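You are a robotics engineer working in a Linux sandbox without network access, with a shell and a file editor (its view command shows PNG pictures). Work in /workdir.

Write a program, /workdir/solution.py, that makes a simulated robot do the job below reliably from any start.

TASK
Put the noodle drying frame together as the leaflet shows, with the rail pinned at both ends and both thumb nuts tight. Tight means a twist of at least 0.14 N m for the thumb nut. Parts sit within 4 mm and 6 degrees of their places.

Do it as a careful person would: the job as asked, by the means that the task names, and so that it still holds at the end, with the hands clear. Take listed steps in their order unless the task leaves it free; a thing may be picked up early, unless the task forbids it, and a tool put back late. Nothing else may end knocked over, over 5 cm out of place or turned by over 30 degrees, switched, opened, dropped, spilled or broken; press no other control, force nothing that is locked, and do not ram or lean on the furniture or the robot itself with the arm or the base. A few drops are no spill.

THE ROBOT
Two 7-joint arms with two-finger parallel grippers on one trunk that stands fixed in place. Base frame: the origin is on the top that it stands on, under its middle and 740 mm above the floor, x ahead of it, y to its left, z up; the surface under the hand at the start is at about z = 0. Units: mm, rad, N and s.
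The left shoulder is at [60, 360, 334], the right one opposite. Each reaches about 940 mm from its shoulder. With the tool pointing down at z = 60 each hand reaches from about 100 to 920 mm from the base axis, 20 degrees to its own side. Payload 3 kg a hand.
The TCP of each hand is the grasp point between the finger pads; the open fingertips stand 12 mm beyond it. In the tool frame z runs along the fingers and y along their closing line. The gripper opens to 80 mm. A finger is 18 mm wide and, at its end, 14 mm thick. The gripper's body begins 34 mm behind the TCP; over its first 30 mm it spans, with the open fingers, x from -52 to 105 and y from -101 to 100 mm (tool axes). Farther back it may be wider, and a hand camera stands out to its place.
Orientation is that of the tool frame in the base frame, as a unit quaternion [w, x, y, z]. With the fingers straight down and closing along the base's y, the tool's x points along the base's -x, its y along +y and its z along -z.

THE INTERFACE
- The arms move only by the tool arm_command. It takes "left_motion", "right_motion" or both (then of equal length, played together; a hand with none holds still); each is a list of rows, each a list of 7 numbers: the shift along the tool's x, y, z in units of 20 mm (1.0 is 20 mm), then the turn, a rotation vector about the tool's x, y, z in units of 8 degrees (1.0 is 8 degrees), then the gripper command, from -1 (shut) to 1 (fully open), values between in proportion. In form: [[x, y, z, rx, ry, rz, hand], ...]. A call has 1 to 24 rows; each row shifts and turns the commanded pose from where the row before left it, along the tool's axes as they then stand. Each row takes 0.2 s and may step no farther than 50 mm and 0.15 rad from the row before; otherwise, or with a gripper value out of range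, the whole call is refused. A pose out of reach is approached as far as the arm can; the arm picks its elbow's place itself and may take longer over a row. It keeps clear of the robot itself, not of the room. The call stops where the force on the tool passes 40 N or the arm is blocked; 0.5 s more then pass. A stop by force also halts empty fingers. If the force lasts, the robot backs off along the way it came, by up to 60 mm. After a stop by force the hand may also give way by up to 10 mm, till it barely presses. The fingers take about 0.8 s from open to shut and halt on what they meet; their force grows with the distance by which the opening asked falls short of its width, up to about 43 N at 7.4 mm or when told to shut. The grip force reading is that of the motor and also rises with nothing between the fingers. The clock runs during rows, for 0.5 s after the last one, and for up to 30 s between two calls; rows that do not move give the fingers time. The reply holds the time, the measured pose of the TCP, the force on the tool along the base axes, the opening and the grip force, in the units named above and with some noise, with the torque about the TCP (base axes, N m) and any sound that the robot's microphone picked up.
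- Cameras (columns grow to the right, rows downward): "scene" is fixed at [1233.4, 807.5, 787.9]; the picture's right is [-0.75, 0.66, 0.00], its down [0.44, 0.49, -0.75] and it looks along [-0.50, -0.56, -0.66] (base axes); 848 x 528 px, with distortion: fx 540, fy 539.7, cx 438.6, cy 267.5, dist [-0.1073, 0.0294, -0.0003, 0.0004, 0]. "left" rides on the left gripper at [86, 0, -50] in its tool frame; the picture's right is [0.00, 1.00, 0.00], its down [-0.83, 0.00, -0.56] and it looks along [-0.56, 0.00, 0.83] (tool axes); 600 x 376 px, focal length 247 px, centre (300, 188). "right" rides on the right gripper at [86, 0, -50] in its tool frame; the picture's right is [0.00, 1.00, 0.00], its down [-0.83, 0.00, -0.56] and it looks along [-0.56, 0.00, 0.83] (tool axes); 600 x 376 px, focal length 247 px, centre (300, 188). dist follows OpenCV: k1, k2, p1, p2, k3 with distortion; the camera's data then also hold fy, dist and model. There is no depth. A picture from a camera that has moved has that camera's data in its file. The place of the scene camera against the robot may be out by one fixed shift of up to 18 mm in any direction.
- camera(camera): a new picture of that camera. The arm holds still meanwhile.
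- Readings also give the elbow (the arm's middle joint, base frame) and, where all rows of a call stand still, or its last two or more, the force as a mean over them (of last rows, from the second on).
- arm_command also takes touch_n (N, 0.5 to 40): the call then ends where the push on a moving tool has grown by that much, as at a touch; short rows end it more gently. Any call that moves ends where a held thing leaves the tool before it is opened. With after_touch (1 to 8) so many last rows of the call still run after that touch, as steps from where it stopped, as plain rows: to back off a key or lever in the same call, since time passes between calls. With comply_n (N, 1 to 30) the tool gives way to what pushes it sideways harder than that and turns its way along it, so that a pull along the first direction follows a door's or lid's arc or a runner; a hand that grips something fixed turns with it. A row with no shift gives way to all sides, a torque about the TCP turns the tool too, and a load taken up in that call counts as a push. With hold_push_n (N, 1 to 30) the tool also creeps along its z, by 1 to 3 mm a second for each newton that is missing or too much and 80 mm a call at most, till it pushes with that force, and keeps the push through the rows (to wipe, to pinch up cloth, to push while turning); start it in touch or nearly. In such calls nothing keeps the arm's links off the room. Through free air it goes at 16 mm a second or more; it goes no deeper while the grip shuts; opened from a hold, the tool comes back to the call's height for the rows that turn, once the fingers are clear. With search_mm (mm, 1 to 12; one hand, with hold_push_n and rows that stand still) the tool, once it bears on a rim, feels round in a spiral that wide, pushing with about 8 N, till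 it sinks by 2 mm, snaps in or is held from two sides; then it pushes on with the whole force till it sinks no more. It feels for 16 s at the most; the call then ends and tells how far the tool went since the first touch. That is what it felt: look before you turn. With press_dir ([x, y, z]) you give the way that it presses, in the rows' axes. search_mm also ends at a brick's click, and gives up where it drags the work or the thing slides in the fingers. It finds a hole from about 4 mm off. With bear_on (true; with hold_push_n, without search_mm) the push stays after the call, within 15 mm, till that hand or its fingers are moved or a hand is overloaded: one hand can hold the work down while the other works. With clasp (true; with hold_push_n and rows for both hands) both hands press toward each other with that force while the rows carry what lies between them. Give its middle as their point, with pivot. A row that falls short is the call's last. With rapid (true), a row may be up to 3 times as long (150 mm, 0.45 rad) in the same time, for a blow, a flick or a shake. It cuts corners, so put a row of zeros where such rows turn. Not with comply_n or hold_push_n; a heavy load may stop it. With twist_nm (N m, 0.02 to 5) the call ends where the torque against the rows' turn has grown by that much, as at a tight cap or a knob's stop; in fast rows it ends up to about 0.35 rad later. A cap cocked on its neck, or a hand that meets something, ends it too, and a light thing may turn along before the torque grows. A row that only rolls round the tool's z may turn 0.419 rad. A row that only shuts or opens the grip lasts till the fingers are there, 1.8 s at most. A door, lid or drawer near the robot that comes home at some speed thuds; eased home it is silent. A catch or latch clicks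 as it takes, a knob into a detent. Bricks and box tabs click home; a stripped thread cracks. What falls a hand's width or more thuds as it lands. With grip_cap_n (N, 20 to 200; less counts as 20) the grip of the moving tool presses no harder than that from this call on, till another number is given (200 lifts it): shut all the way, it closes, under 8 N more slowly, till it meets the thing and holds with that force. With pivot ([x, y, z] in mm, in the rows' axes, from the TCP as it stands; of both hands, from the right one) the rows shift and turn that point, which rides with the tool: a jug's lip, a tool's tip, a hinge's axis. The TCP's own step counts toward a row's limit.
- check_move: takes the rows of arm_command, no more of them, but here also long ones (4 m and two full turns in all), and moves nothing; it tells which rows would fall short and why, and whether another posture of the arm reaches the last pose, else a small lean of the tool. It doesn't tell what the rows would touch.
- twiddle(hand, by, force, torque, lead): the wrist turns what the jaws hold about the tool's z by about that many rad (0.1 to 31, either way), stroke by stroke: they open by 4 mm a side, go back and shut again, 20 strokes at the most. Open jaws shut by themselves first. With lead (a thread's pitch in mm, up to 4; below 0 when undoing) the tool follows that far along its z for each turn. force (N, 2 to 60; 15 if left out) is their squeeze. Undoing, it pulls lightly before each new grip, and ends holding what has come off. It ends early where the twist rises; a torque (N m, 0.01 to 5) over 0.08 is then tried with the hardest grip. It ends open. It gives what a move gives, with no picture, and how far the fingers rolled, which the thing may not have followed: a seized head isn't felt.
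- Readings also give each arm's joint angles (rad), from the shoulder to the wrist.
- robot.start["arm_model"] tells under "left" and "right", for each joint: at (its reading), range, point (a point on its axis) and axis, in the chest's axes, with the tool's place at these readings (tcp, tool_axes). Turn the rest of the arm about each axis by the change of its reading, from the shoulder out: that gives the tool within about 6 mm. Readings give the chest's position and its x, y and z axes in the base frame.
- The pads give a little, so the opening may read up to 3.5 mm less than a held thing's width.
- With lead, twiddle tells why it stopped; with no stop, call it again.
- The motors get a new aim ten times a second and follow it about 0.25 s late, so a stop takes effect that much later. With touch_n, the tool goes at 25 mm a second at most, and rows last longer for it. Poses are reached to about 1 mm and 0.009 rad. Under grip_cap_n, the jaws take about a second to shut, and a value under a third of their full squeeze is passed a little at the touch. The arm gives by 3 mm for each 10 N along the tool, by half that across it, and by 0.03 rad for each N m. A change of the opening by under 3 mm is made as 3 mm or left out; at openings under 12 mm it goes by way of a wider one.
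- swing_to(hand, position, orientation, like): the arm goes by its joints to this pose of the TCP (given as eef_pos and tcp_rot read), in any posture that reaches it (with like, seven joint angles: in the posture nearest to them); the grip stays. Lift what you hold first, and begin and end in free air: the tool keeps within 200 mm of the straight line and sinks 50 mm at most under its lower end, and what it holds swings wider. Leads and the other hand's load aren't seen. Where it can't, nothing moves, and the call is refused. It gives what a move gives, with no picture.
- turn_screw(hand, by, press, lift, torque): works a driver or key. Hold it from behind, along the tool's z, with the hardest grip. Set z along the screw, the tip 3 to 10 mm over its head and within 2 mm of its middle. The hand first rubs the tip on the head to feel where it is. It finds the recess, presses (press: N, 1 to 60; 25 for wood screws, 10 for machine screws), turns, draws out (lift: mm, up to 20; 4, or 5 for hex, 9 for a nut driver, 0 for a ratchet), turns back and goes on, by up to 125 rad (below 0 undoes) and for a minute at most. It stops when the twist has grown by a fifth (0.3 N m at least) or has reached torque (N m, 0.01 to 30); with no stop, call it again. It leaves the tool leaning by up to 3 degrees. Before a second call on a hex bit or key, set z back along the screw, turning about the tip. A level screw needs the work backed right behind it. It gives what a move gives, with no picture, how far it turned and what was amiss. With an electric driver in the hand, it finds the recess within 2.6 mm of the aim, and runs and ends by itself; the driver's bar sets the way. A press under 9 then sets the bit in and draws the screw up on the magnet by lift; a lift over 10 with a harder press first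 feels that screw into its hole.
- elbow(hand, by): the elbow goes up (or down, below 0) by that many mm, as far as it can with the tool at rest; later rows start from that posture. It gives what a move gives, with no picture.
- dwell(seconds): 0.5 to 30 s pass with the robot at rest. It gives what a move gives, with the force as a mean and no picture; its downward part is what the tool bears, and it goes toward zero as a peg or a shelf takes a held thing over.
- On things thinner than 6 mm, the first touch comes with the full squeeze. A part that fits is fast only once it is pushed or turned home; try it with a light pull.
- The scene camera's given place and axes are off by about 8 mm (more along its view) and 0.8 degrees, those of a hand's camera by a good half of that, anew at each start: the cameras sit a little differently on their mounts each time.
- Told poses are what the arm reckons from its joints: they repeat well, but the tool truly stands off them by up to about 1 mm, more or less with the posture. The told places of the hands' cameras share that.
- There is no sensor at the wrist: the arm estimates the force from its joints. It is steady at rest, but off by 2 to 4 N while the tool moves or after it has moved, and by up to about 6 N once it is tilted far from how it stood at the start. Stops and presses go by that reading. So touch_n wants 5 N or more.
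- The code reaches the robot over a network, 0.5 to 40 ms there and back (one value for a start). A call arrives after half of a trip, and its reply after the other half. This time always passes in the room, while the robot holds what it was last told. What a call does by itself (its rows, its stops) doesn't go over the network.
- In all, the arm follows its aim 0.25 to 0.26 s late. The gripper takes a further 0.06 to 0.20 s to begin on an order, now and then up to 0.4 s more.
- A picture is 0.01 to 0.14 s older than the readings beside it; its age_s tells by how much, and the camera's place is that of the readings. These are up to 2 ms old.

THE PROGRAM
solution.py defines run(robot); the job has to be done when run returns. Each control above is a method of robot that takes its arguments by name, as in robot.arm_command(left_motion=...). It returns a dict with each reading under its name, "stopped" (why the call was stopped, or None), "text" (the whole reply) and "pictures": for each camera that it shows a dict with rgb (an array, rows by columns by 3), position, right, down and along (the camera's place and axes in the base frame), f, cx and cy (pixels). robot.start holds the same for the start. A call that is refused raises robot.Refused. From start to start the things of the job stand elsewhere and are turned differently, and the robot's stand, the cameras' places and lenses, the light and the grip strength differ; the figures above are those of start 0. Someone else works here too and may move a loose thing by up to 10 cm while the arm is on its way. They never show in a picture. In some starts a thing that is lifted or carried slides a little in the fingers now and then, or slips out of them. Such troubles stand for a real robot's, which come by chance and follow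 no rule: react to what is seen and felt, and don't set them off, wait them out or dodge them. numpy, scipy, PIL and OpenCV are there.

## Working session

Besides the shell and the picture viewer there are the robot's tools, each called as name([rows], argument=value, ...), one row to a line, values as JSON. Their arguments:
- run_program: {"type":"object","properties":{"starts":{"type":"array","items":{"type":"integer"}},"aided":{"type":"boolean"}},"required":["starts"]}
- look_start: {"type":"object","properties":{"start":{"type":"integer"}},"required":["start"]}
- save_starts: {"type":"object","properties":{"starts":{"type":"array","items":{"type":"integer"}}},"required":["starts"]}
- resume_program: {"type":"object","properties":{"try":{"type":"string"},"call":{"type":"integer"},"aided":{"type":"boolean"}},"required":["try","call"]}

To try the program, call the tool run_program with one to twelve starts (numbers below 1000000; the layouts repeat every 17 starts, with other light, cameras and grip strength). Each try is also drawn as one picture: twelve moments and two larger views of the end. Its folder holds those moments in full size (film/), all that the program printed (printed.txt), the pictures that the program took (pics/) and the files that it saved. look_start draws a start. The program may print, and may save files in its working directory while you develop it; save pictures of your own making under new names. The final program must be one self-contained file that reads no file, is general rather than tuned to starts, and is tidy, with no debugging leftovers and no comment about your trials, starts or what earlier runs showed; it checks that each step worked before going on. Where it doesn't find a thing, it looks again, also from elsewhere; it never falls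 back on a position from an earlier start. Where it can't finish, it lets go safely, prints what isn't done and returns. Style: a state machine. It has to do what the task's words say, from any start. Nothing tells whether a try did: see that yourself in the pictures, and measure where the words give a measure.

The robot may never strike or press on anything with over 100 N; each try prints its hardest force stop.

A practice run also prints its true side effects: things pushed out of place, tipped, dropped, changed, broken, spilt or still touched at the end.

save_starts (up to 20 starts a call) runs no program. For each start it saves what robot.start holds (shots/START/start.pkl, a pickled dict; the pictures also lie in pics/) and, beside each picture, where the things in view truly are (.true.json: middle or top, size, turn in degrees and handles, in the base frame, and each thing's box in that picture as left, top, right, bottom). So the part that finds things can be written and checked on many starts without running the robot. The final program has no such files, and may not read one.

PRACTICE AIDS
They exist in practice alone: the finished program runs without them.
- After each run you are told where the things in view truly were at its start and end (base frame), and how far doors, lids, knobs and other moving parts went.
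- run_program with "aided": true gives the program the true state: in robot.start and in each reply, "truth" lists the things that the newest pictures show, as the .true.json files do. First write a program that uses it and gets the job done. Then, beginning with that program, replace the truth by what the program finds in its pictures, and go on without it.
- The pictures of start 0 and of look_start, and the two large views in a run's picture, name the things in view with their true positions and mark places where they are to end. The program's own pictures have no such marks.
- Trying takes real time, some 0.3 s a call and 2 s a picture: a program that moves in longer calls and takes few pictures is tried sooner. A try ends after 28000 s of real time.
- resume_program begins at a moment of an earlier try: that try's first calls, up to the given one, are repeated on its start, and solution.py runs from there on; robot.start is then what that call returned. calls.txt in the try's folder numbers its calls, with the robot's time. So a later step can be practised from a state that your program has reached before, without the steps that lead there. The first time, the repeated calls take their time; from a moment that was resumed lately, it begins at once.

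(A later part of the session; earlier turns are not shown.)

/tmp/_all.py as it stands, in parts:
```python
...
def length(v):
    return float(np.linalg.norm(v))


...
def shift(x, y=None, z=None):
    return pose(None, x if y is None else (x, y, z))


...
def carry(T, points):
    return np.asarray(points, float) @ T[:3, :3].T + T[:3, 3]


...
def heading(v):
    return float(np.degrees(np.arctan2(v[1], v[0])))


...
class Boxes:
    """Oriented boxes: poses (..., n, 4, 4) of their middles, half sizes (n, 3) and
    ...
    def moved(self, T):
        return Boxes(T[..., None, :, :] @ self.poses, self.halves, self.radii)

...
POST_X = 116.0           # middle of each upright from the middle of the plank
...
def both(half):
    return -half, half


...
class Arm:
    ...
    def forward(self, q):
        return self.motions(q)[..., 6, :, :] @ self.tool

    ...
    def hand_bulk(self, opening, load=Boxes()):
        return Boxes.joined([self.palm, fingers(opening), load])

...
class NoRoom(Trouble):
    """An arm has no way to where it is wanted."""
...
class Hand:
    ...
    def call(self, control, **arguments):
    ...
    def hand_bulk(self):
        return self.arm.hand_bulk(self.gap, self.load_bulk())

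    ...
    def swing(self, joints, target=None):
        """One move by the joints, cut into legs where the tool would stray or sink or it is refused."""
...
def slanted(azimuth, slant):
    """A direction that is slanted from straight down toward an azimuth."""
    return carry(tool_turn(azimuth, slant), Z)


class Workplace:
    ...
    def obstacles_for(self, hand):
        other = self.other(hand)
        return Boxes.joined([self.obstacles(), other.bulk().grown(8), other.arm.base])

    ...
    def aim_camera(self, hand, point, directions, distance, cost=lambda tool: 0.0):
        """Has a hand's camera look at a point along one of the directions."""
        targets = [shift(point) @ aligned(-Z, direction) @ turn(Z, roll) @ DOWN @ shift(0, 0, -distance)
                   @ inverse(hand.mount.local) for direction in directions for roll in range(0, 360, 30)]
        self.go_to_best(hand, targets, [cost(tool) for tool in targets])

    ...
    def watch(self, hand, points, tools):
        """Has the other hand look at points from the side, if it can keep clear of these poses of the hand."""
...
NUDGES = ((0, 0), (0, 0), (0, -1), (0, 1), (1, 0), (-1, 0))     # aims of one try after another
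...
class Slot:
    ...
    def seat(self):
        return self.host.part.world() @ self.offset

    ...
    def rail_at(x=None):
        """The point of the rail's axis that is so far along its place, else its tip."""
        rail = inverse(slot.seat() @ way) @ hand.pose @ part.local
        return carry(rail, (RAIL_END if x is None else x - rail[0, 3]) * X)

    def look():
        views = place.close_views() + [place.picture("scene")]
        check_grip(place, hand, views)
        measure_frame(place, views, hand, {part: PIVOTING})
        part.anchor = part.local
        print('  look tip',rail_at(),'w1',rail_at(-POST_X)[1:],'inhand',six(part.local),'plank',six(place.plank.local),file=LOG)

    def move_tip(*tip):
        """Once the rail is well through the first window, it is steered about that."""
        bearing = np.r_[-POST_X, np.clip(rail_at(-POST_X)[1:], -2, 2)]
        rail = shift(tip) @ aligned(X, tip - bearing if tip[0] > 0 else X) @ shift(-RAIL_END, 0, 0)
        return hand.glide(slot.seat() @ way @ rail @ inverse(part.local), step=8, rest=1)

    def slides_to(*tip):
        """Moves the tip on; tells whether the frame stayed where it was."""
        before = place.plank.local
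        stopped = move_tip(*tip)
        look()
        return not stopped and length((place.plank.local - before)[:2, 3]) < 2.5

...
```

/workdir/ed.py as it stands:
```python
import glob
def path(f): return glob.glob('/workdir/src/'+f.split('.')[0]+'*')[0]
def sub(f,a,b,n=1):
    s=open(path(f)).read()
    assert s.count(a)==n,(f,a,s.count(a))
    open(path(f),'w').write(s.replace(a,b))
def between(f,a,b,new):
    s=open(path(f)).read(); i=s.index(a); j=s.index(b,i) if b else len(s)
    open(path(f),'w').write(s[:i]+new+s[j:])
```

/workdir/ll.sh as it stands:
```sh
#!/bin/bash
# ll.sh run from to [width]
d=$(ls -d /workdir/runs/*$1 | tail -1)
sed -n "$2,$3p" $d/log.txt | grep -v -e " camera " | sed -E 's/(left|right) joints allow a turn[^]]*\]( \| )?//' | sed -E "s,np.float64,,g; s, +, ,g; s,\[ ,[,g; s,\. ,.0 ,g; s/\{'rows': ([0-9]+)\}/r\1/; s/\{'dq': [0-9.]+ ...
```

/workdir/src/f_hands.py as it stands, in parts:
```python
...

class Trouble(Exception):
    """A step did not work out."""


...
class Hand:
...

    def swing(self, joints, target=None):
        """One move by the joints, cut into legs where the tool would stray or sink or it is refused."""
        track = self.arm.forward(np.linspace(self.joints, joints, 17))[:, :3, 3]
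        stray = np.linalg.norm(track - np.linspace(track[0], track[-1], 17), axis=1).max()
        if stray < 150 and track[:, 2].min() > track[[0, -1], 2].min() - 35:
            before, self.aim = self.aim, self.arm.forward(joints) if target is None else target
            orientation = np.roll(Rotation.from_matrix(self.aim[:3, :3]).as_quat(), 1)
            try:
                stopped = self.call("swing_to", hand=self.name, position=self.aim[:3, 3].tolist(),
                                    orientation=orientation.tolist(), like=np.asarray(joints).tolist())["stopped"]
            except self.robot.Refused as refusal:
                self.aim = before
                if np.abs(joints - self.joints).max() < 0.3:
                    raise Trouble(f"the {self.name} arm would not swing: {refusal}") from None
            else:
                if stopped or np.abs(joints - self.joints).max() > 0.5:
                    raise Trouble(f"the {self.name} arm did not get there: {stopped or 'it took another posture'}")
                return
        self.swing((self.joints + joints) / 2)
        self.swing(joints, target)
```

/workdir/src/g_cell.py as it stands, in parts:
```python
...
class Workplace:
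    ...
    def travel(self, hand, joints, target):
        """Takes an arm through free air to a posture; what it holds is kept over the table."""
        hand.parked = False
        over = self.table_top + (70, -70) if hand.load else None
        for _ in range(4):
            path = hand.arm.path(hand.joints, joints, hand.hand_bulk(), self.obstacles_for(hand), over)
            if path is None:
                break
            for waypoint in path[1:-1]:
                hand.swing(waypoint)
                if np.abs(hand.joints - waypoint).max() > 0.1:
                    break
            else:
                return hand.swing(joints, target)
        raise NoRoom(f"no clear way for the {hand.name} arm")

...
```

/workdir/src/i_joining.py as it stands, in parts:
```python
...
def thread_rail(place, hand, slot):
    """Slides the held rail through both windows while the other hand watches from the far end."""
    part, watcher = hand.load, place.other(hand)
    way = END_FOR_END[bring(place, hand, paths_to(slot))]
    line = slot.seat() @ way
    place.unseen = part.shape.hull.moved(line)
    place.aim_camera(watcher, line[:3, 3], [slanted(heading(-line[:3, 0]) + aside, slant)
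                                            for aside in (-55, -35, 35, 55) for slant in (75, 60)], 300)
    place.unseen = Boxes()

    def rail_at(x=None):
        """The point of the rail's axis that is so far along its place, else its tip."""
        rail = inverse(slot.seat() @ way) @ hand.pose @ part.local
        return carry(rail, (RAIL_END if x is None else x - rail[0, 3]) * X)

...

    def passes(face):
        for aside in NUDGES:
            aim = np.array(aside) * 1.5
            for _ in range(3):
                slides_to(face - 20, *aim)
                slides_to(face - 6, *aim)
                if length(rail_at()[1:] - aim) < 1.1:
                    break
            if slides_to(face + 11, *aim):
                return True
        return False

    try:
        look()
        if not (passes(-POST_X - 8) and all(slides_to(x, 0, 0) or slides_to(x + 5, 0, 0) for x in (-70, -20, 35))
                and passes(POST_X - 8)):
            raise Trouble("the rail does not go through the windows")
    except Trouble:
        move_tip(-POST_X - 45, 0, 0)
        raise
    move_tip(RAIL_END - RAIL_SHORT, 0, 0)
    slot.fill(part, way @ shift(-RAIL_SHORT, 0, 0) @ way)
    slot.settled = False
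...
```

```bash
cd /workdir && cat > e_.py <<'EOF'
from ed import *
between('f_', '''    def swing(self, joints, target=None):''', None, '''    def swing(self, joints, target=None):
        """One short move by the joints, made in halves where it is refused."""
        before, self.aim = self.aim, self.arm.forward(joints) if target is None else target
        orientation = np.roll(Rotation.from_matrix(self.aim[:3, :3]).as_quat(), 1)
        try:
            stopped = self.call("swing_to", hand=self.name, position=self.aim[:3, 3].tolist(),
                                orientation=orientation.tolist(), like=np.asarray(joints).tolist())["stopped"]
        except self.robot.Refused as refusal:
            self.aim = before
            if np.abs(joints - self.joints).max() < 0.15:
                raise Trouble(f"the {self.name} arm would not swing: {refusal}") from None
            self.swing((self.joints + joints) / 2)
            return self.swing(joints, target)
        if stopped:
            raise Trouble(f"the {self.name} arm did not get there: {stopped}")

    def follow(self, path, target):
        """Swings through joint waypoints to a pose; gives up where the arm takes another posture."""
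        legs = [q for a, b in zip(path, path[1:]) for q in np.linspace(a, b, int(max(abs(b - a) / LEG)) + 2)[1:]]
        for joints in legs[:-1]:
            self.swing(joints)
            if np.abs(self.joints - joints).max() > 0.15:
                return False
        self.swing(legs[-1], target)
        return np.abs(self.joints - legs[-1]).max() < 0.4
''')
sub('f_', '''class Trouble(Exception):''', '''LEG = np.array([0.4, 0.4, 0.5, 0.5, 0.55, 0.55, 0.85])     # rad: longer swings stray from their planned way


class Trouble(Exception):''')
between('g_', '''        for _ in range(4):
            path = hand''', '''        raise NoRoom(f"no clear way''', '''        for _ in range(8):
            path = hand.arm.path(hand.joints, joints, hand.hand_bulk(), self.obstacles_for(hand), over)
            if path is None:
                break
            if hand.follow(path, target):
                return
''')
EOF
python3 e_.py && grep -n "look tip\|TROUBLE\|STATE" runs/027_start13/log.txt | sed -E 's, +, ,g' | cut -c1-190 | awk 'NR>=10 && NR<=60'
```

```text
100:STATE inspect
113:STATE choose
114:STATE put_aside
132:STATE choose
135:STATE pick
152:STATE join
186:STATE choose
189:STATE pick
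206:STATE join
240:STATE choose
243:STATE pick
256:TROUBLE something has been moved
257:STATE recover
262:STATE inspect
278:STATE choose
297:STATE pick
314:STATE relay
338:STATE choose
340:STATE pick
359:STATE join
379: look tip [-161.1 -0.64 -1.04] w1 [-0.66 -1.11] inhand [-123.28 0.01 65.26 0.05 -154.95 -0.02] plank [634.6 104.09 0.29 0.01 -0.01 80.47]
390: look tip [-143.43 -0.03 -0.62] w1 [-0.05 -0.67] inhand [-123.15 0.23 65.21 0.05 -154.95 -0.03] plank [634.47 104.01 0.01 0.01 -0.01 80.48]
401: look tip [-129.84 -0.81 -0.92] w1 [-0.82 -0.95] inhand [-122.88 0.24 65.09 0.08 -154.94 -0.05] plank [634.51 104.06 0.04 0.01 -0.01 80.48]
412: look tip [-143.78 -0.79 -1.07] w1 [-0.84 -1.14] inhand [-122.7 0.14 65.01 0.13 -154.93 -0.09] plank [634.53 104.07 0.09 0.01 -0.01 80.49]
423: look tip [-129.36 -0.12 -0.48] w1 [-0.13 -0.5 ] inhand [-122.5 0.23 64.86 0.09 -154.94 -0.11] plank [634.49 104.08 -0.05 0.01 -0.01 80.47]
434: look tip [-117.81 -0.46 -2.49] w1 [-0.46 -2.5 ] inhand [-122.04 0.16 65.43 0.12 -154.64 -0.14] plank [634.3 100.83 0.91 0.02 -0.03 80.43]
445: look tip [-143.71 0.05 0.45] w1 [-0.03 0.46] inhand [-121.93 0.13 65.52 0.14 -154.6 -0.16] plank [633.97 100.55 0.07 0.01 -0.01 80.48]
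456: look tip [-129.27 -0.96 -0.71] w1 [-1.01 -0.71] inhand [-121.82 -0.05 65.5 0.22 -154.57 -0.2 ] plank [634.04 100.59 0.13 0.01 -0.01 80.47]
467: look tip [-143.54 -0.65 0.1 ] w1 [-0.75 0.07] inhand [-121.81 0.07 65.51 0.16 -154.55 -0.21] plank [633.92 100.46 -0.04 0.01 -0.01 80.49]
478: look tip [-129.72 -1.33 -0.74] w1 [-1.38 -0.75] inhand [-121.74 -0.08 65.43 0.23 -154.56 -0.24] plank [634.06 100.49 0.17 0.01 -0.01 80.46]
489: look tip [-142.99 -0.78 -0.07] w1 [-0.88 -0.07] inhand [-121.72 -0.05 65.46 0.21 -154.56 -0.25] plank [634.09 100.61 0.03 0.01 -0.01 80.46]
500: look tip [-129.68 -0.75 -0.13] w1 [-0.79 -0.14] inhand [-121.71 -0.02 65.42 0.19 -154.56 -0.28] plank [634.05 100.53 0.12 0.01 -0.01 80.45]
512: look tip [-121.12 -0.69 -1.96] w1 [-0.7 -1.96] inhand [-121.66 -0.06 65.56 0.22 -154.49 -0.29] plank [633.31 93.06 2.02 0.03 -0.03 80.47]
523: look tip [-140.63 0.45 -0.5 ] w1 [ 0.36 -0.56] inhand [-121.65 0.06 65.63 0.14 -154.47 -0.31] plank [633.07 95.45 -0.02 0. -0. 80.51]
534: look tip [-129.05 -1.45 -2.53] w1 [-1.5 -2.55] inhand [-121.66 -0.05 65.59 0.19 -154.48 -0.33] plank [633.28 95.82 0.27 0.01 -0.01 80.47]
545: look tip [-143.26 -0.55 -2.62] w1 [-0.64 -2.68] inhand [-121.66 0.06 65.63 0.13 -154.47 -0.35] plank [633.27 95.82 0.36 0.01 -0.01 80.48]
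556: look tip [-128.86 -0.09 -1.71] w1 [-0.13 -1.73] inhand [-121.64 0.12 65.61 0.1 -154.47 -0.37] plank [633.18 95.89 0.18 0.01 -0.01 80.5 ]
568: look tip [-120.75 -1.5 -5.25] w1 [-1.51 -5.27] inhand [-121.42 -0.2 65.92 0.26 -154.31 -0.4 ] plank [632.53 88.84 1.87 0.03 -0.03 80.44]
579: look tip [-141.88 0.3 1.29] w1 [0.18 1.15] inhand [-121.39 -0.08 65.99 0.2 -154.29 -0.41] plank [632.29 90.54 0.19 0. -0. 80.51]
590: look tip [-129.05 -1.15 -0.99] w1 [-1.21 -1.05] inhand [-121.4 -0.14 65.96 0.23 -154.3 -0.42] plank [632.42 90.74 0.47 0.01 -0.01 80.51]
601: look tip [-142.95 -1.21 -0.32] w1 [-1.35 -0.46] inhand [-121.41 -0.13 65.99 0.21 -154.29 -0.44] plank [632.34 90.82 0.15 0. -0. 80.53]
612: look tip [-129.34 -1.01 -0.74] w1 [-1.08 -0.81] inhand [-121.39 -0.03 65.96 0.16 -154.3 -0.45] plank [632.37 90.7 0.58 0.01 -0.01 80.53]
623: look tip [-143.28 -0.86 -0.12] w1 [-1.01 -0.26] inhand [-121.37 -0.15 65.99 0.22 -154.28 -0.49] plank [632.4 90.87 0.22 0.01 -0.01 80.54]
634: look tip [-129.31 -0.98 -0.84] w1 [-1.05 -0.91] inhand [-121.38 -0.1 65.96 0.19 -154.3 -0.5 ] plank [632.41 90.83 0.36 0. -0.01 80.54]
646: look tip [-120.33 -1.03 -0.79] w1 [-1.03 -0.83] inhand [-121.25 -0.06 66.25 0.16 -154.17 -0.51] plank [631.77 83.87 0.88 0.01 -0.01 80.42]
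657: look tip [-141.69 1.09 0.95] w1 [1.03 0.99] inhand [-121.29 0.05 66.25 0.1 -154.18 -0.53] plank [631.65 85.59 0.09 0. -0.01 80.43]
668: look tip [-129.63 0.89 -0.03] w1 [ 0.85 -0.01] inhand [-121.25 0.03 66.24 0.11 -154.17 -0.55] plank [631.79 85.71 0.48 0.01 -0.01 80.4 ]
680: look tip [-121.12 0.23 -1.24] w1 [ 0.24 -1.25] inhand [-120.98 -0.13 66.76 0.19 -153.94 -0.56] plank [631.04 78.32 1.28 0.01 -0.01 80.22]
691: look tip [-141.2 -0.37 0.32] w1 [-0.39 0.25] inhand [-121.05 0.06 66.78 0.1 -153.95 -0.56] plank [630.93 80.25 0.11 0. -0.01 80.33]
702: look tip [-129.77 -2.32 -1.36] w1 [-2.35 -1.4 ] inhand [-120.98 -0.22 66.8 0.23 -153.93 -0.58] plank [631.21 80.53 0.56 0.01 -0.01 80.3 ]
713: look tip [-143.89 -0.93 -0.16] w1 [-0.95 -0.23] inhand [-121.02 0.04 66.78 0.1 -153.95 -0.56] plank [630.89 80.43 0.09 0. -0.01 80.33]
```

```bash
cd /workdir && grep -n "look tip\|TROUBLE\|STATE" runs/027_start13/log.txt | sed -E 's, +, ,g' | cut -c1-150 | awk 'NR>=61 && NR<=82'; for d in runs/027_start*; do echo $(basename $d) $(grep -c "look tip" $d/log.txt) $(grep "look tip" $d/log.txt | sed -E 's/.*look tip \[ *([^]]*)\].*/\1/' | awk '{if(($1>-132&&$1<-127)||($1>100&&$1<105)) printf "(%.0f %.1f %.1f) ",$1,$2,$3}' | cut -c1-200); done
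```

```text
724: look tip [-129.72 -2.32 -1.05] w1 [-2.33 -1.09] inhand [-120.94 -0. 66.78 0.13 -153.93 -0.57] plank [631.02 80.57 0.4 0.01 -0.01 80.3 ]
735: look tip [-143.45 -1.33 -0.84] w1 [-1.36 -0.92] inhand [-120.95 -0.02 66.83 0.13 -153.91 -0.57] plank [631.02 80.56 0.17 0. -0.01 80.32]
746: look tip [-129.43 -1.27 -1.17] w1 [-1.29 -1.22] inhand [-120.9 -0.06 66.89 0.15 -153.88 -0.58] plank [631.04 80.65 0.36 0. -0.01 80.32]
758: look tip [-119.69 -2.94 -3.83] w1 [-2.94 -3.85] inhand [-120.69 -0.17 67.37 0.2 -153.67 -0.58] plank [630.96 74.88 2.15 0.03 -0.02 80.14]
761:TROUBLE the rail does not go through the windows
762:STATE recover
767:STATE inspect
783:STATE choose
784:STATE join
806: look tip [-161.05 -1.48 -1.24] w1 [-1.56 -1.4 ] inhand [-120.64 -0.14 67.5 0.19 -153.61 -0.6 ] plank [630.52 76.24 0.16 0.01 -0.01 80.26]
817: look tip [-143.27 -0.94 -0.82] w1 [-1.01 -0.94] inhand [-120.65 -0.11 67.49 0.18 -153.59 -0.59] plank [630.48 76.23 0.18 0.01 -0.01 80.25]
828: look tip [-130.06 -1.14 -1.96] w1 [-1.19 -2.01] inhand [-120.58 -0.24 67.48 0.24 -153.58 -0.6 ] plank [630.57 76.15 0.58 0.02 -0.01 80.24]
839: look tip [-143.25 -0.39 -0.27] w1 [-0.46 -0.39] inhand [-120.56 -0.16 67.48 0.21 -153.59 -0.57] plank [630.45 76.23 0.12 0.01 -0.01 80.24]
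850: look tip [-129.82 -1.34 -2.1 ] w1 [-1.39 -2.15] inhand [-120.56 -0.39 67.48 0.32 -153.59 -0.58] plank [630.7 76.23 0.82 0.02 -0.02 80.21]
861: look tip [-143.97 -0.65 -0.08] w1 [-0.7 -0.19] inhand [-120.6 -0.05 67.48 0.15 -153.59 -0.54] plank [630.41 76.1 0.06 0.01 -0.01 80.25]
872: look tip [-129.41 -1.44 -1.09] w1 [-1.48 -1.14] inhand [-120.63 -0.29 67.48 0.28 -153.6 -0.54] plank [630.6 76.2 0.48 0.01 -0.01 80.21]
884: look tip [-121.61 -0.89 -2.06] w1 [-0.9 -2.09] inhand [-120.61 -0.12 67.63 0.2 -153.53 -0.51] plank [629.51 68.17 1.5 0.02 -0.01 80.3 ]
895: look tip [-141.4 -0.62 -0.93] w1 [-0.7 -1.06] inhand [-120.57 -0.01 67.67 0.14 -153.5 -0.5 ] plank [629.59 70.57 0.59 0.01 -0.01 80.32]
906: look tip [-128.59 -1.25 -0.36] w1 [-1.28 -0.38] inhand [-120.6 -0.1 67.66 0.18 -153.52 -0.52] plank [629.74 71.1 0.5 0.01 -0.01 80.31]
917: look tip [-143.09 -0.79 -0.5 ] w1 [-0.85 -0.54] inhand [-120.62 -0.08 67.67 0.17 -153.51 -0.51] plank [629.8 71.23 0.76 0.01 -0.01 80.31]
928: look tip [-129.78 -1.56 0.02] w1 [-1.61 -0. ] inhand [-120.62 -0.17 67.68 0.21 -153.51 -0.51] plank [629.8 71.27 0.63 0.01 -0.01 80.31]
939: look tip [-143.17 -1.31 -0.27] w1 [-1.38 -0.3 ] inhand [-120.59 -0.18 67.65 0.23 -153.51 -0.5 ] plank [629.85 71.25 0.73 0.01 -0.01 80.28]
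027_start0 14 (-130 0.0 0.3) (101 -0.3 1.4) (101 -0.0 1.6)
027_start12 10 (-130 -0.4 -0.1) (101 -0.3 0.5)
027_start13 74 (-130 -0.8 -0.9) (-129 -0.1 -0.5) (-129 -1.0 -0.7) (-130 -1.3 -0.7) (-130 -0.8 -0.1) (-129 -1.4 -2.5) (-129 -0.1 -1.7) (-129 -1.1 -1.0) (-129 -1.0 -0.7) (-129 -1.0 -0.8) (-130 0.9 -0.0) (-130 -2.3 -1.
027_start18 14 (-130 -1.2 0.4) (-131 -1.1 0.6) (-130 -0.7 0.2) (102 -0.2 0.0)
027_start19 16 (-130 -0.9 -1.6) (-130 -1.3 -2.0) (-130 -1.2 -1.1) (101 0.7 2.2) (101 0.3 -0.1)
027_start20 16 (-130 1.7 0.6) (-130 1.3 1.8) (-130 1.9 1.1) (102 1.1 -1.7) (102 -0.4 0.1)
027_start22 14 (-131 1.9 -0.0) (-131 -0.1 1.2) (-130 1.9 0.3) (102 -0.8 -0.3)
027_start23 10 (-130 -0.3 -0.6) (100 -0.8 0.8)
027_start25 10 (-131 0.0 -0.0) (102 0.1 1.0)
027_start27 10 (-130 0.5 0.6) (102 -0.5 0.8)
027_start4 14 (-131 -0.5 -1.1) (-131 -1.0 -1.1) (102 0.7 0.0)
027_start9 14 (-131 0.0 -0.6) (101 -2.0 0.1) (101 -1.7 0.1) (101 -1.9 0.3)
```

```bash
cd /workdir && grep -n "look tip\|TROUBLE\|STATE" runs/027_start13/log.txt | sed -E 's, +, ,g' | cut -c1-150 | awk 'NR>=83 && NR<=112'; ./ll.sh 027_start13 412 435 170
```

```text
950: look tip [-129.8 -1.15 -0.22] w1 [-1.19 -0.24] inhand [-120.64 -0.16 67.67 0.22 -153.51 -0.49] plank [629.73 71.2 0.63 0.01 -0.01 80.3 ]
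962: look tip [-120.7 -2.12 -2.35] w1 [-2.11 -2.36] inhand [-120.45 -0.23 68.09 0.26 -153.33 -0.47] plank [629.32 63.91 2.23 0.03 -0.02 80.08]
973: look tip [-142.09 0.94 -1.51] w1 [ 0.89 -1.65] inhand [-120.39 -0.18 68.11 0.24 -153.31 -0.46] plank [629.07 65.58 0.65 0.01 -0.01 80.24]
984: look tip [-128.99 -1.07 -2.75] w1 [-1.1 -2.82] inhand [-120.38 -0.29 68.09 0.3 -153.31 -0.45] plank [629.27 66.01 0.92 0.01 -0.01 80.22]
995: look tip [-143.2 -1.18 -2.5 ] w1 [-1.24 -2.65] inhand [-120.34 -0.19 68.12 0.25 -153.3 -0.44] plank [629.22 66.08 0.65 0.01 -0.01 80.25]
1006: look tip [-129.03 -1.24 -2.17] w1 [-1.26 -2.19] inhand [-120.37 -0.1 68.1 0.2 -153.31 -0.41] plank [629.21 66.04 0.7 0.01 -0.01 80.26]
1017: look tip [-143.18 -1.11 -1.65] w1 [-1.16 -1.69] inhand [-120.38 -0.2 68.11 0.26 -153.31 -0.42] plank [629.37 66.14 1. 0.01 -0.02 80.23]
1028: look tip [-129.32 -0.7 -1.34] w1 [-0.73 -1.36] inhand [-120.35 -0.15 68.08 0.23 -153.31 -0.41] plank [629.2 66.11 0.74 0.01 -0.01 80.23]
1040: look tip [-121.27 -0.91 -2.32] w1 [-0.91 -2.33] inhand [-120.37 -0.08 68.18 0.2 -153.28 -0.4 ] plank [628.28 58.66 1.52 0.03 -0.03 80.22]
1051: look tip [-141.04 -0.42 2.11] w1 [-0.46 2.05] inhand [-120.35 -0.02 68.3 0.17 -153.24 -0.4 ] plank [628.32 60.84 0.44 0. -0.01 80.27]
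1062: look tip [-129.38 -1.24 1.1 ] w1 [-1.27 1.07] inhand [-120.34 -0.15 68.23 0.24 -153.26 -0.4 ] plank [628.39 61.27 0.42 0.01 -0.01 80.25]
1073: look tip [-142.73 -0.95 1.59] w1 [-0.97 1.53] inhand [-120.38 -0.06 68.21 0.19 -153.27 -0.38] plank [628.52 61.47 0.32 0. -0.01 80.26]
1084: look tip [-129.52 -1.23 0.72] w1 [-1.26 0.69] inhand [-120.34 -0.1 68.22 0.21 -153.26 -0.39] plank [628.43 61.33 0.47 0.01 -0.01 80.25]
1095: look tip [-143.71 -1.12 1.56] w1 [-1.15 1.51] inhand [-120.3 -0.06 68.2 0.2 -153.26 -0.38] plank [628.54 61.26 0.51 0.01 -0.01 80.26]
1106: look tip [-129.24 -1.18 1.29] w1 [-1.19 1.26] inhand [-120.27 -0.15 68.21 0.24 -153.25 -0.38] plank [628.42 61.27 0.56 0.01 -0.01 80.24]
1117: look tip [-112.03 -0.38 2.03] w1 [-0.38 2.03] inhand [-120.41 -0.23 68.05 0.29 -153.33 -0.38] plank [628.53 61.41 0.61 0.01 -0.01 80.23]
1128: look tip [-69.99 -0.77 1.3 ] w1 [-0.87 1.01] inhand [-120.47 -0.26 67.92 0.3 -153.39 -0.37] plank [628.65 60.52 1.71 0.03 -0.03 80.17]
1139: look tip [-19.57 -0.19 -0.06] w1 [-0.39 -0.01] inhand [-120.41 -0.12 67.91 0.21 -153.38 -0.34] plank [628.55 59.87 2.07 0.02 -0.02 80.15]
1150: look tip [35.14 -0.81 -1.34] w1 [-1.16 -0.26] inhand [-120.16 -0.31 67.94 0.27 -153.32 -0.33] plank [628.55 59.61 1.66 0.01 -0.01 80.14]
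1161: look tip [88.97 -2.52 -1.93] w1 [-2.23 0.24] inhand [-119.87 -0.83 69.07 0.56 -152.91 -0.38] plank [628.46 58.73 1.02 0. 0. 80.25]
1172: look tip [102.17 -1.24 -0.14] w1 [-3.05 0.93] inhand [-119.37 -1. 68.87 0.56 -152.88 -0.37] plank [628.45 58.52 0.92 -0. 0. 80.22]
1184: look tip [89.75 -1.93 -1.07] w1 [-3.1 0.8] inhand [-119.49 -1.59 69.55 0.73 -152.68 -0.41] plank [628.59 58.57 1. -0.01 0.02 80.26]
1195: look tip [102.34 -0.75 -0.81] w1 [-2.24 1.02] inhand [-119. -1.32 69.35 0.65 -152.65 -0.34] plank [628.48 58.54 0.9 0.01 0.01 80.29]
1206: look tip [89.83 -1.52 0.01] w1 [-2.97 1.46] inhand [-119.11 -1.62 69.71 0.8 -152.56 -0.38] plank [628.54 58.78 0.98 -0. -0. 80.23]
1217: look tip [102.71 -0.87 0.36] w1 [-2.41 2.45] inhand [-118.82 -1.39 69.56 0.69 -152.55 -0.34] plank [628.41 58.74 0.72 -0.01 0. 80.24]
1228: look tip [119.71 -1.47 -1.26] w1 [-2.6 2.19] inhand [-118.55 -1.35 70.09 0.8 -152.33 -0.33] plank [628.38 58.66 0.71 -0.01 0.01 80.29]
1235:STATE choose
1237:STATE settle
1272:STATE choose
1274:STATE pick
 look tip [-143.78 -0.79 -1.07] w1 [-0.84 -1.14] inhand [-122.7 0.14 65.01 0.13 -154.93 -0.09] plank [634.53 104.07 0.09 0.01 -0.01 80.49]
#183 t=360.4 arm_c l [703.8 518.5 104.9] F[0.1 -0.5 0.9] gap 19.7 r3 
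 hardest press of base trunk or arm so far: 37 N
 = v065l
 = v066r
 = v067s
 grip rail 0.87 103
 fit plank 0.97/246 upright 0.93/151,0.87/155 rail 0.86/120
 look tip [-129.36 -0.12 -0.48] w1 [-0.13 -0.5 ] inhand [-122.5 0.23 64.86 0.09 -154.94 -0.11] plank [634.49 104.08 -0.05 0.01 -0.01 80.47]
#187 t=362.2 arm_c l [701.6 503.8 105.6] F[0.0 5.2 1.4] gap 19.7 r4 
 hardest press of base trunk or arm so far: 37 N
 = v068l
 = v069r
 = v070s
 grip rail 0.85 99
 fit plank 0.90/261 upright 0.96/145,0.66/157 rail 0.84/116
 look tip [-117.81 -0.46 -2.49] w1 [-0.46 -2.5 ] inhand [-122.04 0.16 65.43 0.12 -154.64 -0.14] plank [634.3 100.83 0.91 0.02 -0.03 80.43]
#191 t=364.5 arm_c l [706.6 529.1 105.3] F[-0.8 0.9 -0.2] gap 19.7 r5 
```

```bash
cd /workdir && cat sv.py && python3 sv.py 027_start13 2 700 65 66 && echo ok
```

```text
"""sv.py run cols width names... : overlay of the saved state on saved views (name! = no overlay)"""
from dev import *
d=sorted(glob.glob('/workdir/runs/*'+sys.argv[1]) or glob.glob('/workdir/runs/*'+sys.argv[1]+'*'))[-1] if sys.argv[1]!='-' else sorted(glob.glob('/workdir/runs/*'))[-1]
ims=[]
for n in sys.argv[4:]:
    crop=None
    if ':' in n: n,c=n.split(':'); crop=[int(x) for x in c.split(',')]
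    f=glob.glob(f'{d}/v{int(n.rstrip("!")):03d}?.pkl')[0]; v,P=withstate(f)
    im=draw(v,[] if n.endswith('!') else [p for p in P if p.kind!='leaflet'],4 if crop else 2,crop); im=fitin(im,int(sys.argv[3])); cv2.putText(im,v.name,(3,14),0,.5,(255,255,0),1); ims.append(im)
save(ims,cols=int(sys.argv[2])); print('ok',d)
ok /workdir/runs/027_start13
ok
```

View /workdir/v/a.png

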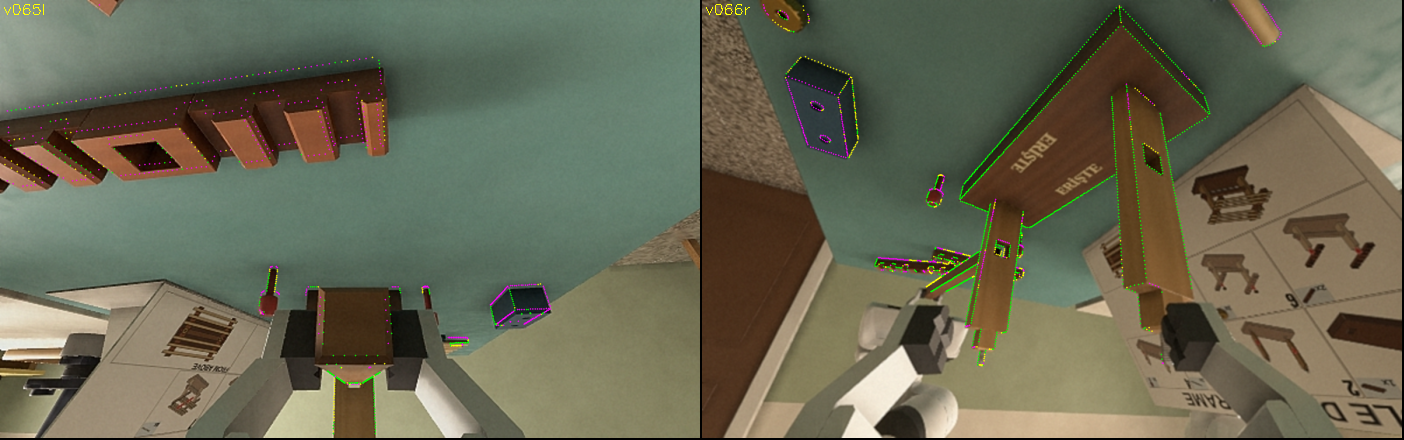

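```bash
cd /workdir && cat > e_.py <<'EOF'
from ed import *
between('i_', '''    line = slot.seat() @ way
    place.unseen = part.shape.hull.moved(line)''', '''    def rail_at(x=None):''', '''
    def watch_from_far_end():
        line = slot.seat() @ way
        place.unseen = part.shape.hull.moved(line)
        place.aim_camera(watcher, line[:3, 3], [slanted(heading(-line[:3, 0]) + aside, slant)
                                                for aside in (-55, -35, 35, 55) for slant in (75, 60)], 300)
        place.unseen = Boxes()

    def watch_from_side(face):
        line = slot.seat() @ way
        place.watch(hand, carry(line, [(face - 6, 0, z) for z in both(10)]),
                    [shift(x * line[:3, 0]) @ hand.aim for x in (0, 25, 50)])

''')
between('i_', '''    def passes(face):''', '''        if not (passes(-POST_X - 8)''', '''    def lined_up(face, goal):
        """Brings the tip up to a window till it arrives at the goal; tells where it was aimed for that."""
        aim = goal
        for _ in range(4):
            slides_to(face - 20, *aim)
            slides_to(face - 6, *aim)
            miss = rail_at()[1:] - goal
            if length(miss) < 0.9:
                break
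            aim = aim - 0.7 * miss
        return aim

    def passes(face):
        for attempt, nudge in enumerate(NUDGES):
            if attempt == 1:
                move_tip(face - 20, 0, 0)
                watch_from_side(face)
            if slides_to(face + 11, *lined_up(face, 1.5 * np.array(nudge))):
                if attempt and face < 0:
                    watch_from_far_end()
                return True
        return False

    watch_from_far_end()
    try:
        look()
''')
sub('i_','''"""Slides the held rail through both windows while the other hand watches from the far end."""''','''"""Slides the held rail through both windows while the other hand watches."""''')
EOF
python3 e_.py; grep JUDGE runs/02[4-7]_start*/log.txt | cut -c6-190
```

```text
025_start0/log.txt:JUDGE upright 1.7 1.1 | rail 1.4 | pin 240.4 3.2 | arm 579.9 370.9 | nut 520.6 346.5 | rod 329.0 326.0 325.7 334.3 342.3 352.8 t 358.2
025_start1/log.txt:JUDGE upright 1.7 1.5 | rail 4.2 | pin 4.8 204.2 | arm 558.5 351.4 | nut 503.3 428.6 | rod 330.1 321.7 315.8 312.8 315.8 321.7 t 521.0
025_start10/log.txt:JUDGE upright 2.4 1.4 | rail 3.2 | pin 3.6 266.1 | arm 1.3 0.9 | nut 2.2 0.9 | rod 1.0 2.1 1.5 1.7 1.4 3.0 t 1370.4
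025_start2/log.txt:JUDGE upright 1.8 1.8 | rail 1.0 | pin 268.4 3.0 | arm 0.2 2.2 | nut 1.4 2.5 | rod 29.9 2.9 1.1 1.9 29.5 59.5 t 1008.8
025_start3/log.txt:JUDGE upright 1.6 1.2 | rail 2.2 | pin 3.4 3.4 | arm 2.6 0.6 | nut 1.2 0.6 | rod 153.0 123.0 93.0 29.1 3.6 3.2 t 936.4
025_start7/log.txt:JUDGE upright 1.5 1.9 | rail 1.0 | pin 3.0 3.0 | arm 1.1 1.6 | nut 230.7 2.6 | rod 330.7 328.3 328.6 338.4 346.9 357.8 t 650.3
025_start8/log.txt:JUDGE upright 1.7 1.4 | rail 1.4 | pin 3.0 268.0 | arm 2.2 2.0 | nut 4.2 231.1 | rod 302.2 300.4 301.5 313.6 323.5 335.7 t 632.1
025_start9/log.txt:JUDGE upright 1.7 1.4 | rail 124.5 | pin 170.0 252.9 | arm 365.2 570.3 | nut 278.5 282.2 | rod 331.8 323.8 318.6 316.7 320.2 326.5 t 236.2
026_start0/log.txt:JUDGE upright 0.6 1.5 | rail 1.1 | pin 266.8 1.7 | arm 230.6 1.4 | nut 520.0 346.3 | rod 330.2 327.3 327.0 335.5 343.6 354.0 t 549.6
026_start11/log.txt:JUDGE upright 1.3 0.9 | rail 1.1 | pin 0.9 1.5 | arm 1.2 0.7 | nut 1.2 0.7 | rod 0.5 0.4 0.3 0.8 1.9 1.4 t 1161.8
026_start12/log.txt:JUDGE upright 174.7 370.1 | rail 164.8 | pin 204.5 311.5 | arm 328.0 529.4 | nut 316.7 329.7 | rod 373.4 357.1 342.8 319.4 312.4 308.1 t 435.0
026_start13/log.txt:JUDGE upright 231.4 0.8 | rail 186.8 | pin 309.8 123.4 | arm 578.5 373.8 | nut 362.8 356.5 | rod 288.5 291.9 298.2 320.9 335.2 351.5 t 351.2
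026_start14/log.txt:JUDGE upright 1.4 1.4 | rail 0.5 | pin 1.7 1.4 | arm 0.9 1.3 | nut 1.3 1.3 | rod 1.2 1.3 1.5 0.2 0.3 0.3 t 1070.0
026_start15/log.txt:JUDGE upright 1.2 1.2 | rail 0.5 | pin 1.3 1.3 | arm 1.1 1.1 | nut 1.1 1.1 | rod 1.3 0.8 0.8 1.4 1.5 1.1 t 1080.8
026_start16/log.txt:JUDGE upright 1.1 1.1 | rail 1.1 | pin 0.7 2.0 | arm 1.0 1.0 | nut 1.0 1.0 | rod 1.8 1.1 1.4 1.8 1.1 0.5 t 1102.6
026_start4/log.txt:JUDGE upright 1.5 1.1 | rail 550.0 | pin 170.4 335.8 | arm 348.2 550.7 | nut 723.1 507.3 | rod 325.5 317.5 312.1 310.1 313.7 320.1 t 370.8
026_start7/log.txt:JUDGE upright 0.9 1.3 | rail 0.5 | pin 1.1 1.1 | arm 0.7 0.7 | nut 0.7 1.2 | rod 1.0 0.7 1.3 1.8 1.1 0.5 t 1124.6
026_start9/log.txt:JUDGE upright 0.5 2.3 | rail 124.1 | pin 544.9 316.2 | arm 365.2 570.3 | nut 428.1 628.7 | rod 332.2 324.3 319.1 317.2 320.7 327.0 t 360.9
027_start0/log.txt:JUDGE upright 1.7 1.7 | rail 4.0 | pin 404.9 178.7 | arm 579.9 370.9 | nut 523.5 348.9 | rod 329.5 326.5 326.2 334.7 342.8 353.2 t 1711.0
027_start12/log.txt:JUDGE upright 0.7 1.6 | rail 0.5 | pin 1.2 1.2 | arm 0.5 0.5 | nut 0.5 1.5 | rod 1.9 1.2 1.4 1.7 0.4 0.2 t 1055.7
027_start13/log.txt:JUDGE upright 0.6 2.4 | rail 13.4 | pin 449.6 203.3 | arm 673.2 460.3 | nut 378.5 340.5 | rod 248.8 251.7 258.1 282.0 297.3 314.8 t 1576.4
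027_start18/log.txt:JUDGE upright 1.8 0.6 | rail 2.1 | pin 2.5 2.1 | arm 1.2 1.4 | nut 1.8 0.4 | rod 1.7 0.6 1.4 1.1 0.9 0.7 t 1343.1
027_start19/log.txt:JUDGE upright 1.5 1.2 | rail 3.0 | pin 2.7 2.1 | arm 1.4 1.1 | nut 1.4 1.4 | rod 0.9 1.6 1.4 1.0 0.7 0.7 t 1083.5
027_start20/log.txt:JUDGE upright 0.8 1.3 | rail 1.1 | pin 1.0 1.0 | arm 1.9 1.2 | nut 0.6 1.2 | rod 1.2 0.9 0.9 1.8 1.4 1.1 t 1155.3
027_start22/log.txt:JUDGE upright 0.7 1.6 | rail 3.2 | pin 2.1 2.1 | arm 1.1 1.2 | nut 0.6 1.6 | rod 1.5 0.9 5.1 1.8 1.0 2.2 t 1464.3
027_start23/log.txt:JUDGE upright 1.2 1.5 | rail 2.1 | pin 1.3 1.3 | arm 1.1 1.4 | nut 1.1 1.4 | rod 1.8 0.7 2.2 0.3 0.8 0.4 t 1272.5
027_start25/log.txt:JUDGE upright 1.0 1.0 | rail 1.1 | pin 1.4 1.1 | arm 0.9 0.9 | nut 0.9 0.9 | rod 2.0 0.7 0.6 1.7 0.6 1.6 t 1160.5
027_start27/log.txt:JUDGE upright 2.2 1.4 | rail 9.1 | pin 446.0 223.9 | arm 491.0 314.9 | nut 566.5 377.6 | rod 351.6 341.0 332.7 323.7 323.8 326.7 t 1307.9
027_start4/log.txt:JUDGE upright 1.3 1.5 | rail 1.1 | pin 1.4 266.7 | arm 1.2 1.4 | nut 1.2 1.4 | rod 0.7 0.9 1.9 1.8 0.6 1.7 t 1215.9
027_start9/log.txt:JUDGE upright 1.1 1.5 | rail 1.1 | pin 0.6 1.3 | arm 1.0 1.4 | nut 1.0 1.4 | rod 1.6 1.0 1.2 0.5 1.1 1.7 t 1243.6
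```

```bash
cd /workdir && grep -n -e STATE -e TROUBLE -e ASTRAY -e PLAN -e REACH -e seated -e "  inspect" -e SEEK -e GONE -e CHECKP runs/027_start22/log.txt | sed -E 's, +, ,g; s,np.float64,,g' | awk -F: '$1>940' | grep -v -e "STATE choose" -e "STATE pick" -e "STATE join" -e "inspect pin" -e "inspect nut" -e "inspect arm" | cut -c1-150 | head -90
```

```text
975:seated rod [-1.18 0.09 2.44 0. 0.47 -0.06] host [592.86 135.5 0.23 -0.02 0.01 104.11]
977:CHECKPOINT 12 call 489 cpu 254.5
978:PLAN rod right 0.24 [ 645.8 -309.03 15.98] [ -0. -0. 7.5 -180. 0. -0. ] False cpu 259.4
1016:seated rod [-1.08 0.37 1.87 -0. 0.54 0.06] host [592.64 135.47 0.05 -0.03 0.02 104.15]
1018:CHECKPOINT 13 call 510 cpu 261.0
1019:PLAN rod left 1.38 [ 671.08 -184.97 16.05] [ 0. -0. 9.42 0. -165. -0. ] False cpu 264.0
1059:seated rod [-0.76 -0.44 1.49 0. -0.1 0.02] host [593.09 135.71 0.79 0.01 -0.01 104.01]
1061:CHECKPOINT 14 call 533 cpu 266.4
1062:PLAN rod right 0.47 [ 688.11 -102.16 16.06] [ 0. -0. 7.5 0. -179.99 -0. ] [ 588. -382. 6.] cpu 285.0
1075:STATE relay
1089:TROUBLE no rod can be taken to its place
1090:STATE recover
1093:STATE inspect
1103: inspect rod [ 1.46 1.42 0.22 -0. -0. 0.02] 0.95 288 [0.98 1. ]
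1104: inspect rod [ 2.93 0.95 0.62 0. -0.11 -0.04] 0.93 272 [0.98 1. ]
1105: inspect rod [ 2.1 0.7 0.42 0. -0. 0.08] 0.97 280 [0.99 1. ]
1106: inspect rod [ 1.7 -0.02 0.3 0. -0.04 -0.05] 0.98 313 [0.99 1. ]
1107: inspect rod [-1.25 -0.35 0.17 -0. 0.04 -0.1 ] 0.96 323 [0.98 1. ]
1114:ASTRAY rod [2.93 0.95 0.62]
1116:STATE settle
1123:REACH rod right 1.35 [0.78 0.16 1.71] [ 0.02 -0. 7.5 0. -179.88 -0.02]
1136:seated rod [-1.7 -0.23 2.45 0. 0.48 -0.19] host [593. 135.33 0.45 -0.02 0.02 104.11]
1138:PLAN rod right 0.28 [ 588. -382. 6.] [ 0. 0. 8.5 0. 180. 0. ] False cpu 314.0
1176:seated rod [-2.09 0.58 1.72 -0. 0.56 0.17] host [592.94 135.28 0.47 -0.03 0.01 104.11]
1178:CHECKPOINT 15 call 590 cpu 316.3
1179:STATE inspect
1190: inspect rod [-0.49 1.36 0.31 0. 0.11 0.14] 0.84 250 [0.99 1. ]
1191: inspect rod [1.7 1.32 0.32 0. 0.11 0.09] 0.92 272 [0.99 1. ]
1192: inspect rod [ 2.49 0.53 0.75 -0. 0.1 -0.13] 0.94 256 [0.99 1. ]
1193: inspect rod [ 2.37 0.47 0.53 -0. 0.13 0.08] 0.97 247 [1. 1.]
1194: inspect rod [ 2.43 -0.25 0.54 -0. 0.07 -0.02] 0.96 274 [0.99 1. ]
1195: inspect rod [-1.29 -0.49 0.47 -0. 0.08 -0.02] 0.94 280 [0.99 1. ]
1202:ASTRAY rod [ 2.43 -0.25 0.54]
1203:ASTRAY rod [2.37 0.47 0.53]
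1204:ASTRAY rod [2.49 0.53 0.75]
1206:STATE settle
1216:REACH rod left 1.09 [ 3.73 -0.04 1.51] [ -0.01 -0. 7.5 -179.99 0. -0.11]
1229:seated rod [ 1.84 0.05 1.88 0. -0.4 0.07] host [593.27 135.92 0.22 0. -0.04 103.99]
1231:STATE settle
1238:REACH rod left 1.06 [7.37 0.06 1.97] [ 0.03 -0. 7.5 -179.97 -0. 0.38]
1251:seated rod [ 0.51 -0.36 2.58 0. -0.21 -0.16] host [593.46 135.53 0.58 0. -0.03 104.09]
1253:STATE settle
1262:REACH rod right 1.39 [ 1.64 -0.03 1.6 ] [ 0.03 -0. 7.5 0. -179.78 -0.03]
1275:seated rod [-1.28 -0.17 2.45 0. 0.48 -0.01] host [592.87 135.3 0.31 -0.02 0.02 104.1 ]
1277:STATE inspect
1287: inspect rod [0.02 1.06 0.27 0. 0.1 0.04] 0.87 261 [0.99 1. ]
1288: inspect rod [ 2.27 1.06 0.25 0. 0.09 -0.03] 0.9 265 [0.99 1. ]
1289: inspect rod [2.57 0.46 0.75 0. 0.11 0.03] 0.92 257 [0.99 1. ]
1290: inspect rod [-5.7 -0.21 0.5 0. 0.18 -0.17] 0.98 249 [1. 1.]
1291: inspect rod [ 0.4 -0.45 0.56 0. 0.05 -0.14] 0.97 280 [0.99 1. ]
1292: inspect rod [-2.19 -0.23 0.59 -0. 0.07 -0.11] 0.95 282 [0.99 1. ]
1299:ASTRAY rail [-2.36 0.24 0.03]
1300:ASTRAY rod [-5.7 -0.21 0.5 ]
1301:ASTRAY rod [2.57 0.46 0.75]
1302:ASTRAY rod [2.27 1.06 0.25]
1304:STATE settle
1305:TROUBLE no hand can get at the rail in the frame
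1306:STATE recover
1309:STATE inspect
1319: inspect rod [ 0.14 1.27 0.17 0. 0.08 -0.02] 0.9 269 [0.98 1. ]
1320: inspect rod [ 1.89 1.13 0.18 0. 0.02 -0.03] 0.95 289 [0.98 1. ]
1321: inspect rod [ 2.24 0.62 0.69 0. -0.19 -0.07] 0.91 272 [0.98 1. ]
1322: inspect rod [-5.9 -0.01 0.35 0. -0.04 -0.15] 0.99 266 [0.99 1. ]
1323: inspect rod [ 0.05 -0.28 0.4 0. 0. -0.12] 0.98 304 [0.98 1. ]
1324: inspect rod [-1.99 -0.02 0.38 0. 0.04 -0.11] 0.97 328 [0.98 1. ]
1331:ASTRAY rail [-2.32 0.41 -0.06]
1332:ASTRAY rod [-5.9 -0.01 0.35]
1334:STATE settle
1335:TROUBLE no hand can get at the rail in the frame
1336:STATE recover
1339:STATE inspect
1349: inspect rod [ 0.17 1.25 0.26 0. 0.08 -0.01] 0.9 269 [0.98 1. ]
1350: inspect rod [ 1.92 1.13 0.16 0. 0.02 -0.04] 0.94 285 [0.98 1. ]
1351: inspect rod [ 2.34 0.64 0.59 -0. -0.12 -0.06] 0.91 271 [0.98 1. ]
1352: inspect rod [-5.7 -0.03 0.36 0. -0.04 -0.13] 0.98 264 [0.99 1. ]
1353: inspect rod [ 0.07 -0.27 0.49 0. -0.02 -0.12] 0.98 302 [0.99 1. ]
1354: inspect rod [-2.51 -0.06 0.39 0. 0.05 -0.12] 0.97 327 [0.98 1. ]
1361:ASTRAY rail [-2.45 0.34 -0.04]
1362:ASTRAY rod [-2.51 -0.06 0.39]
1364:STATE settle
1365:TROUBLE no hand can get at the rail in the frame
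1366:STATE recover
1369:STATE inspect
1379: inspect rod [0.23 1.29 0.23 0. 0.09 0.01] 0.9 268 [0.98 1. ]
1380: inspect rod [ 1.8 1.21 0.13 0. 0. -0.01] 0.94 283 [0.98 1. ]
1381: inspect rod [ 2.33 0.68 0.64 -0. -0.15 -0.04] 0.91 265 [0.98 1. ]
1382: inspect rod [-5.93 -0.02 0.33 0. -0.02 -0.12] 0.98 265 [0.99 1. ]
1383: inspect rod [-0.12 -0.24 0.46 0. -0.03 -0.08] 0.98 304 [0.98 1. ]
1384: inspect rod [-2.35 -0.03 0.37 0. 0.05 -0.1 ] 0.96 325 [0.98 1. ]
1391:ASTRAY rod [-2.35 -0.03 0.37]
```

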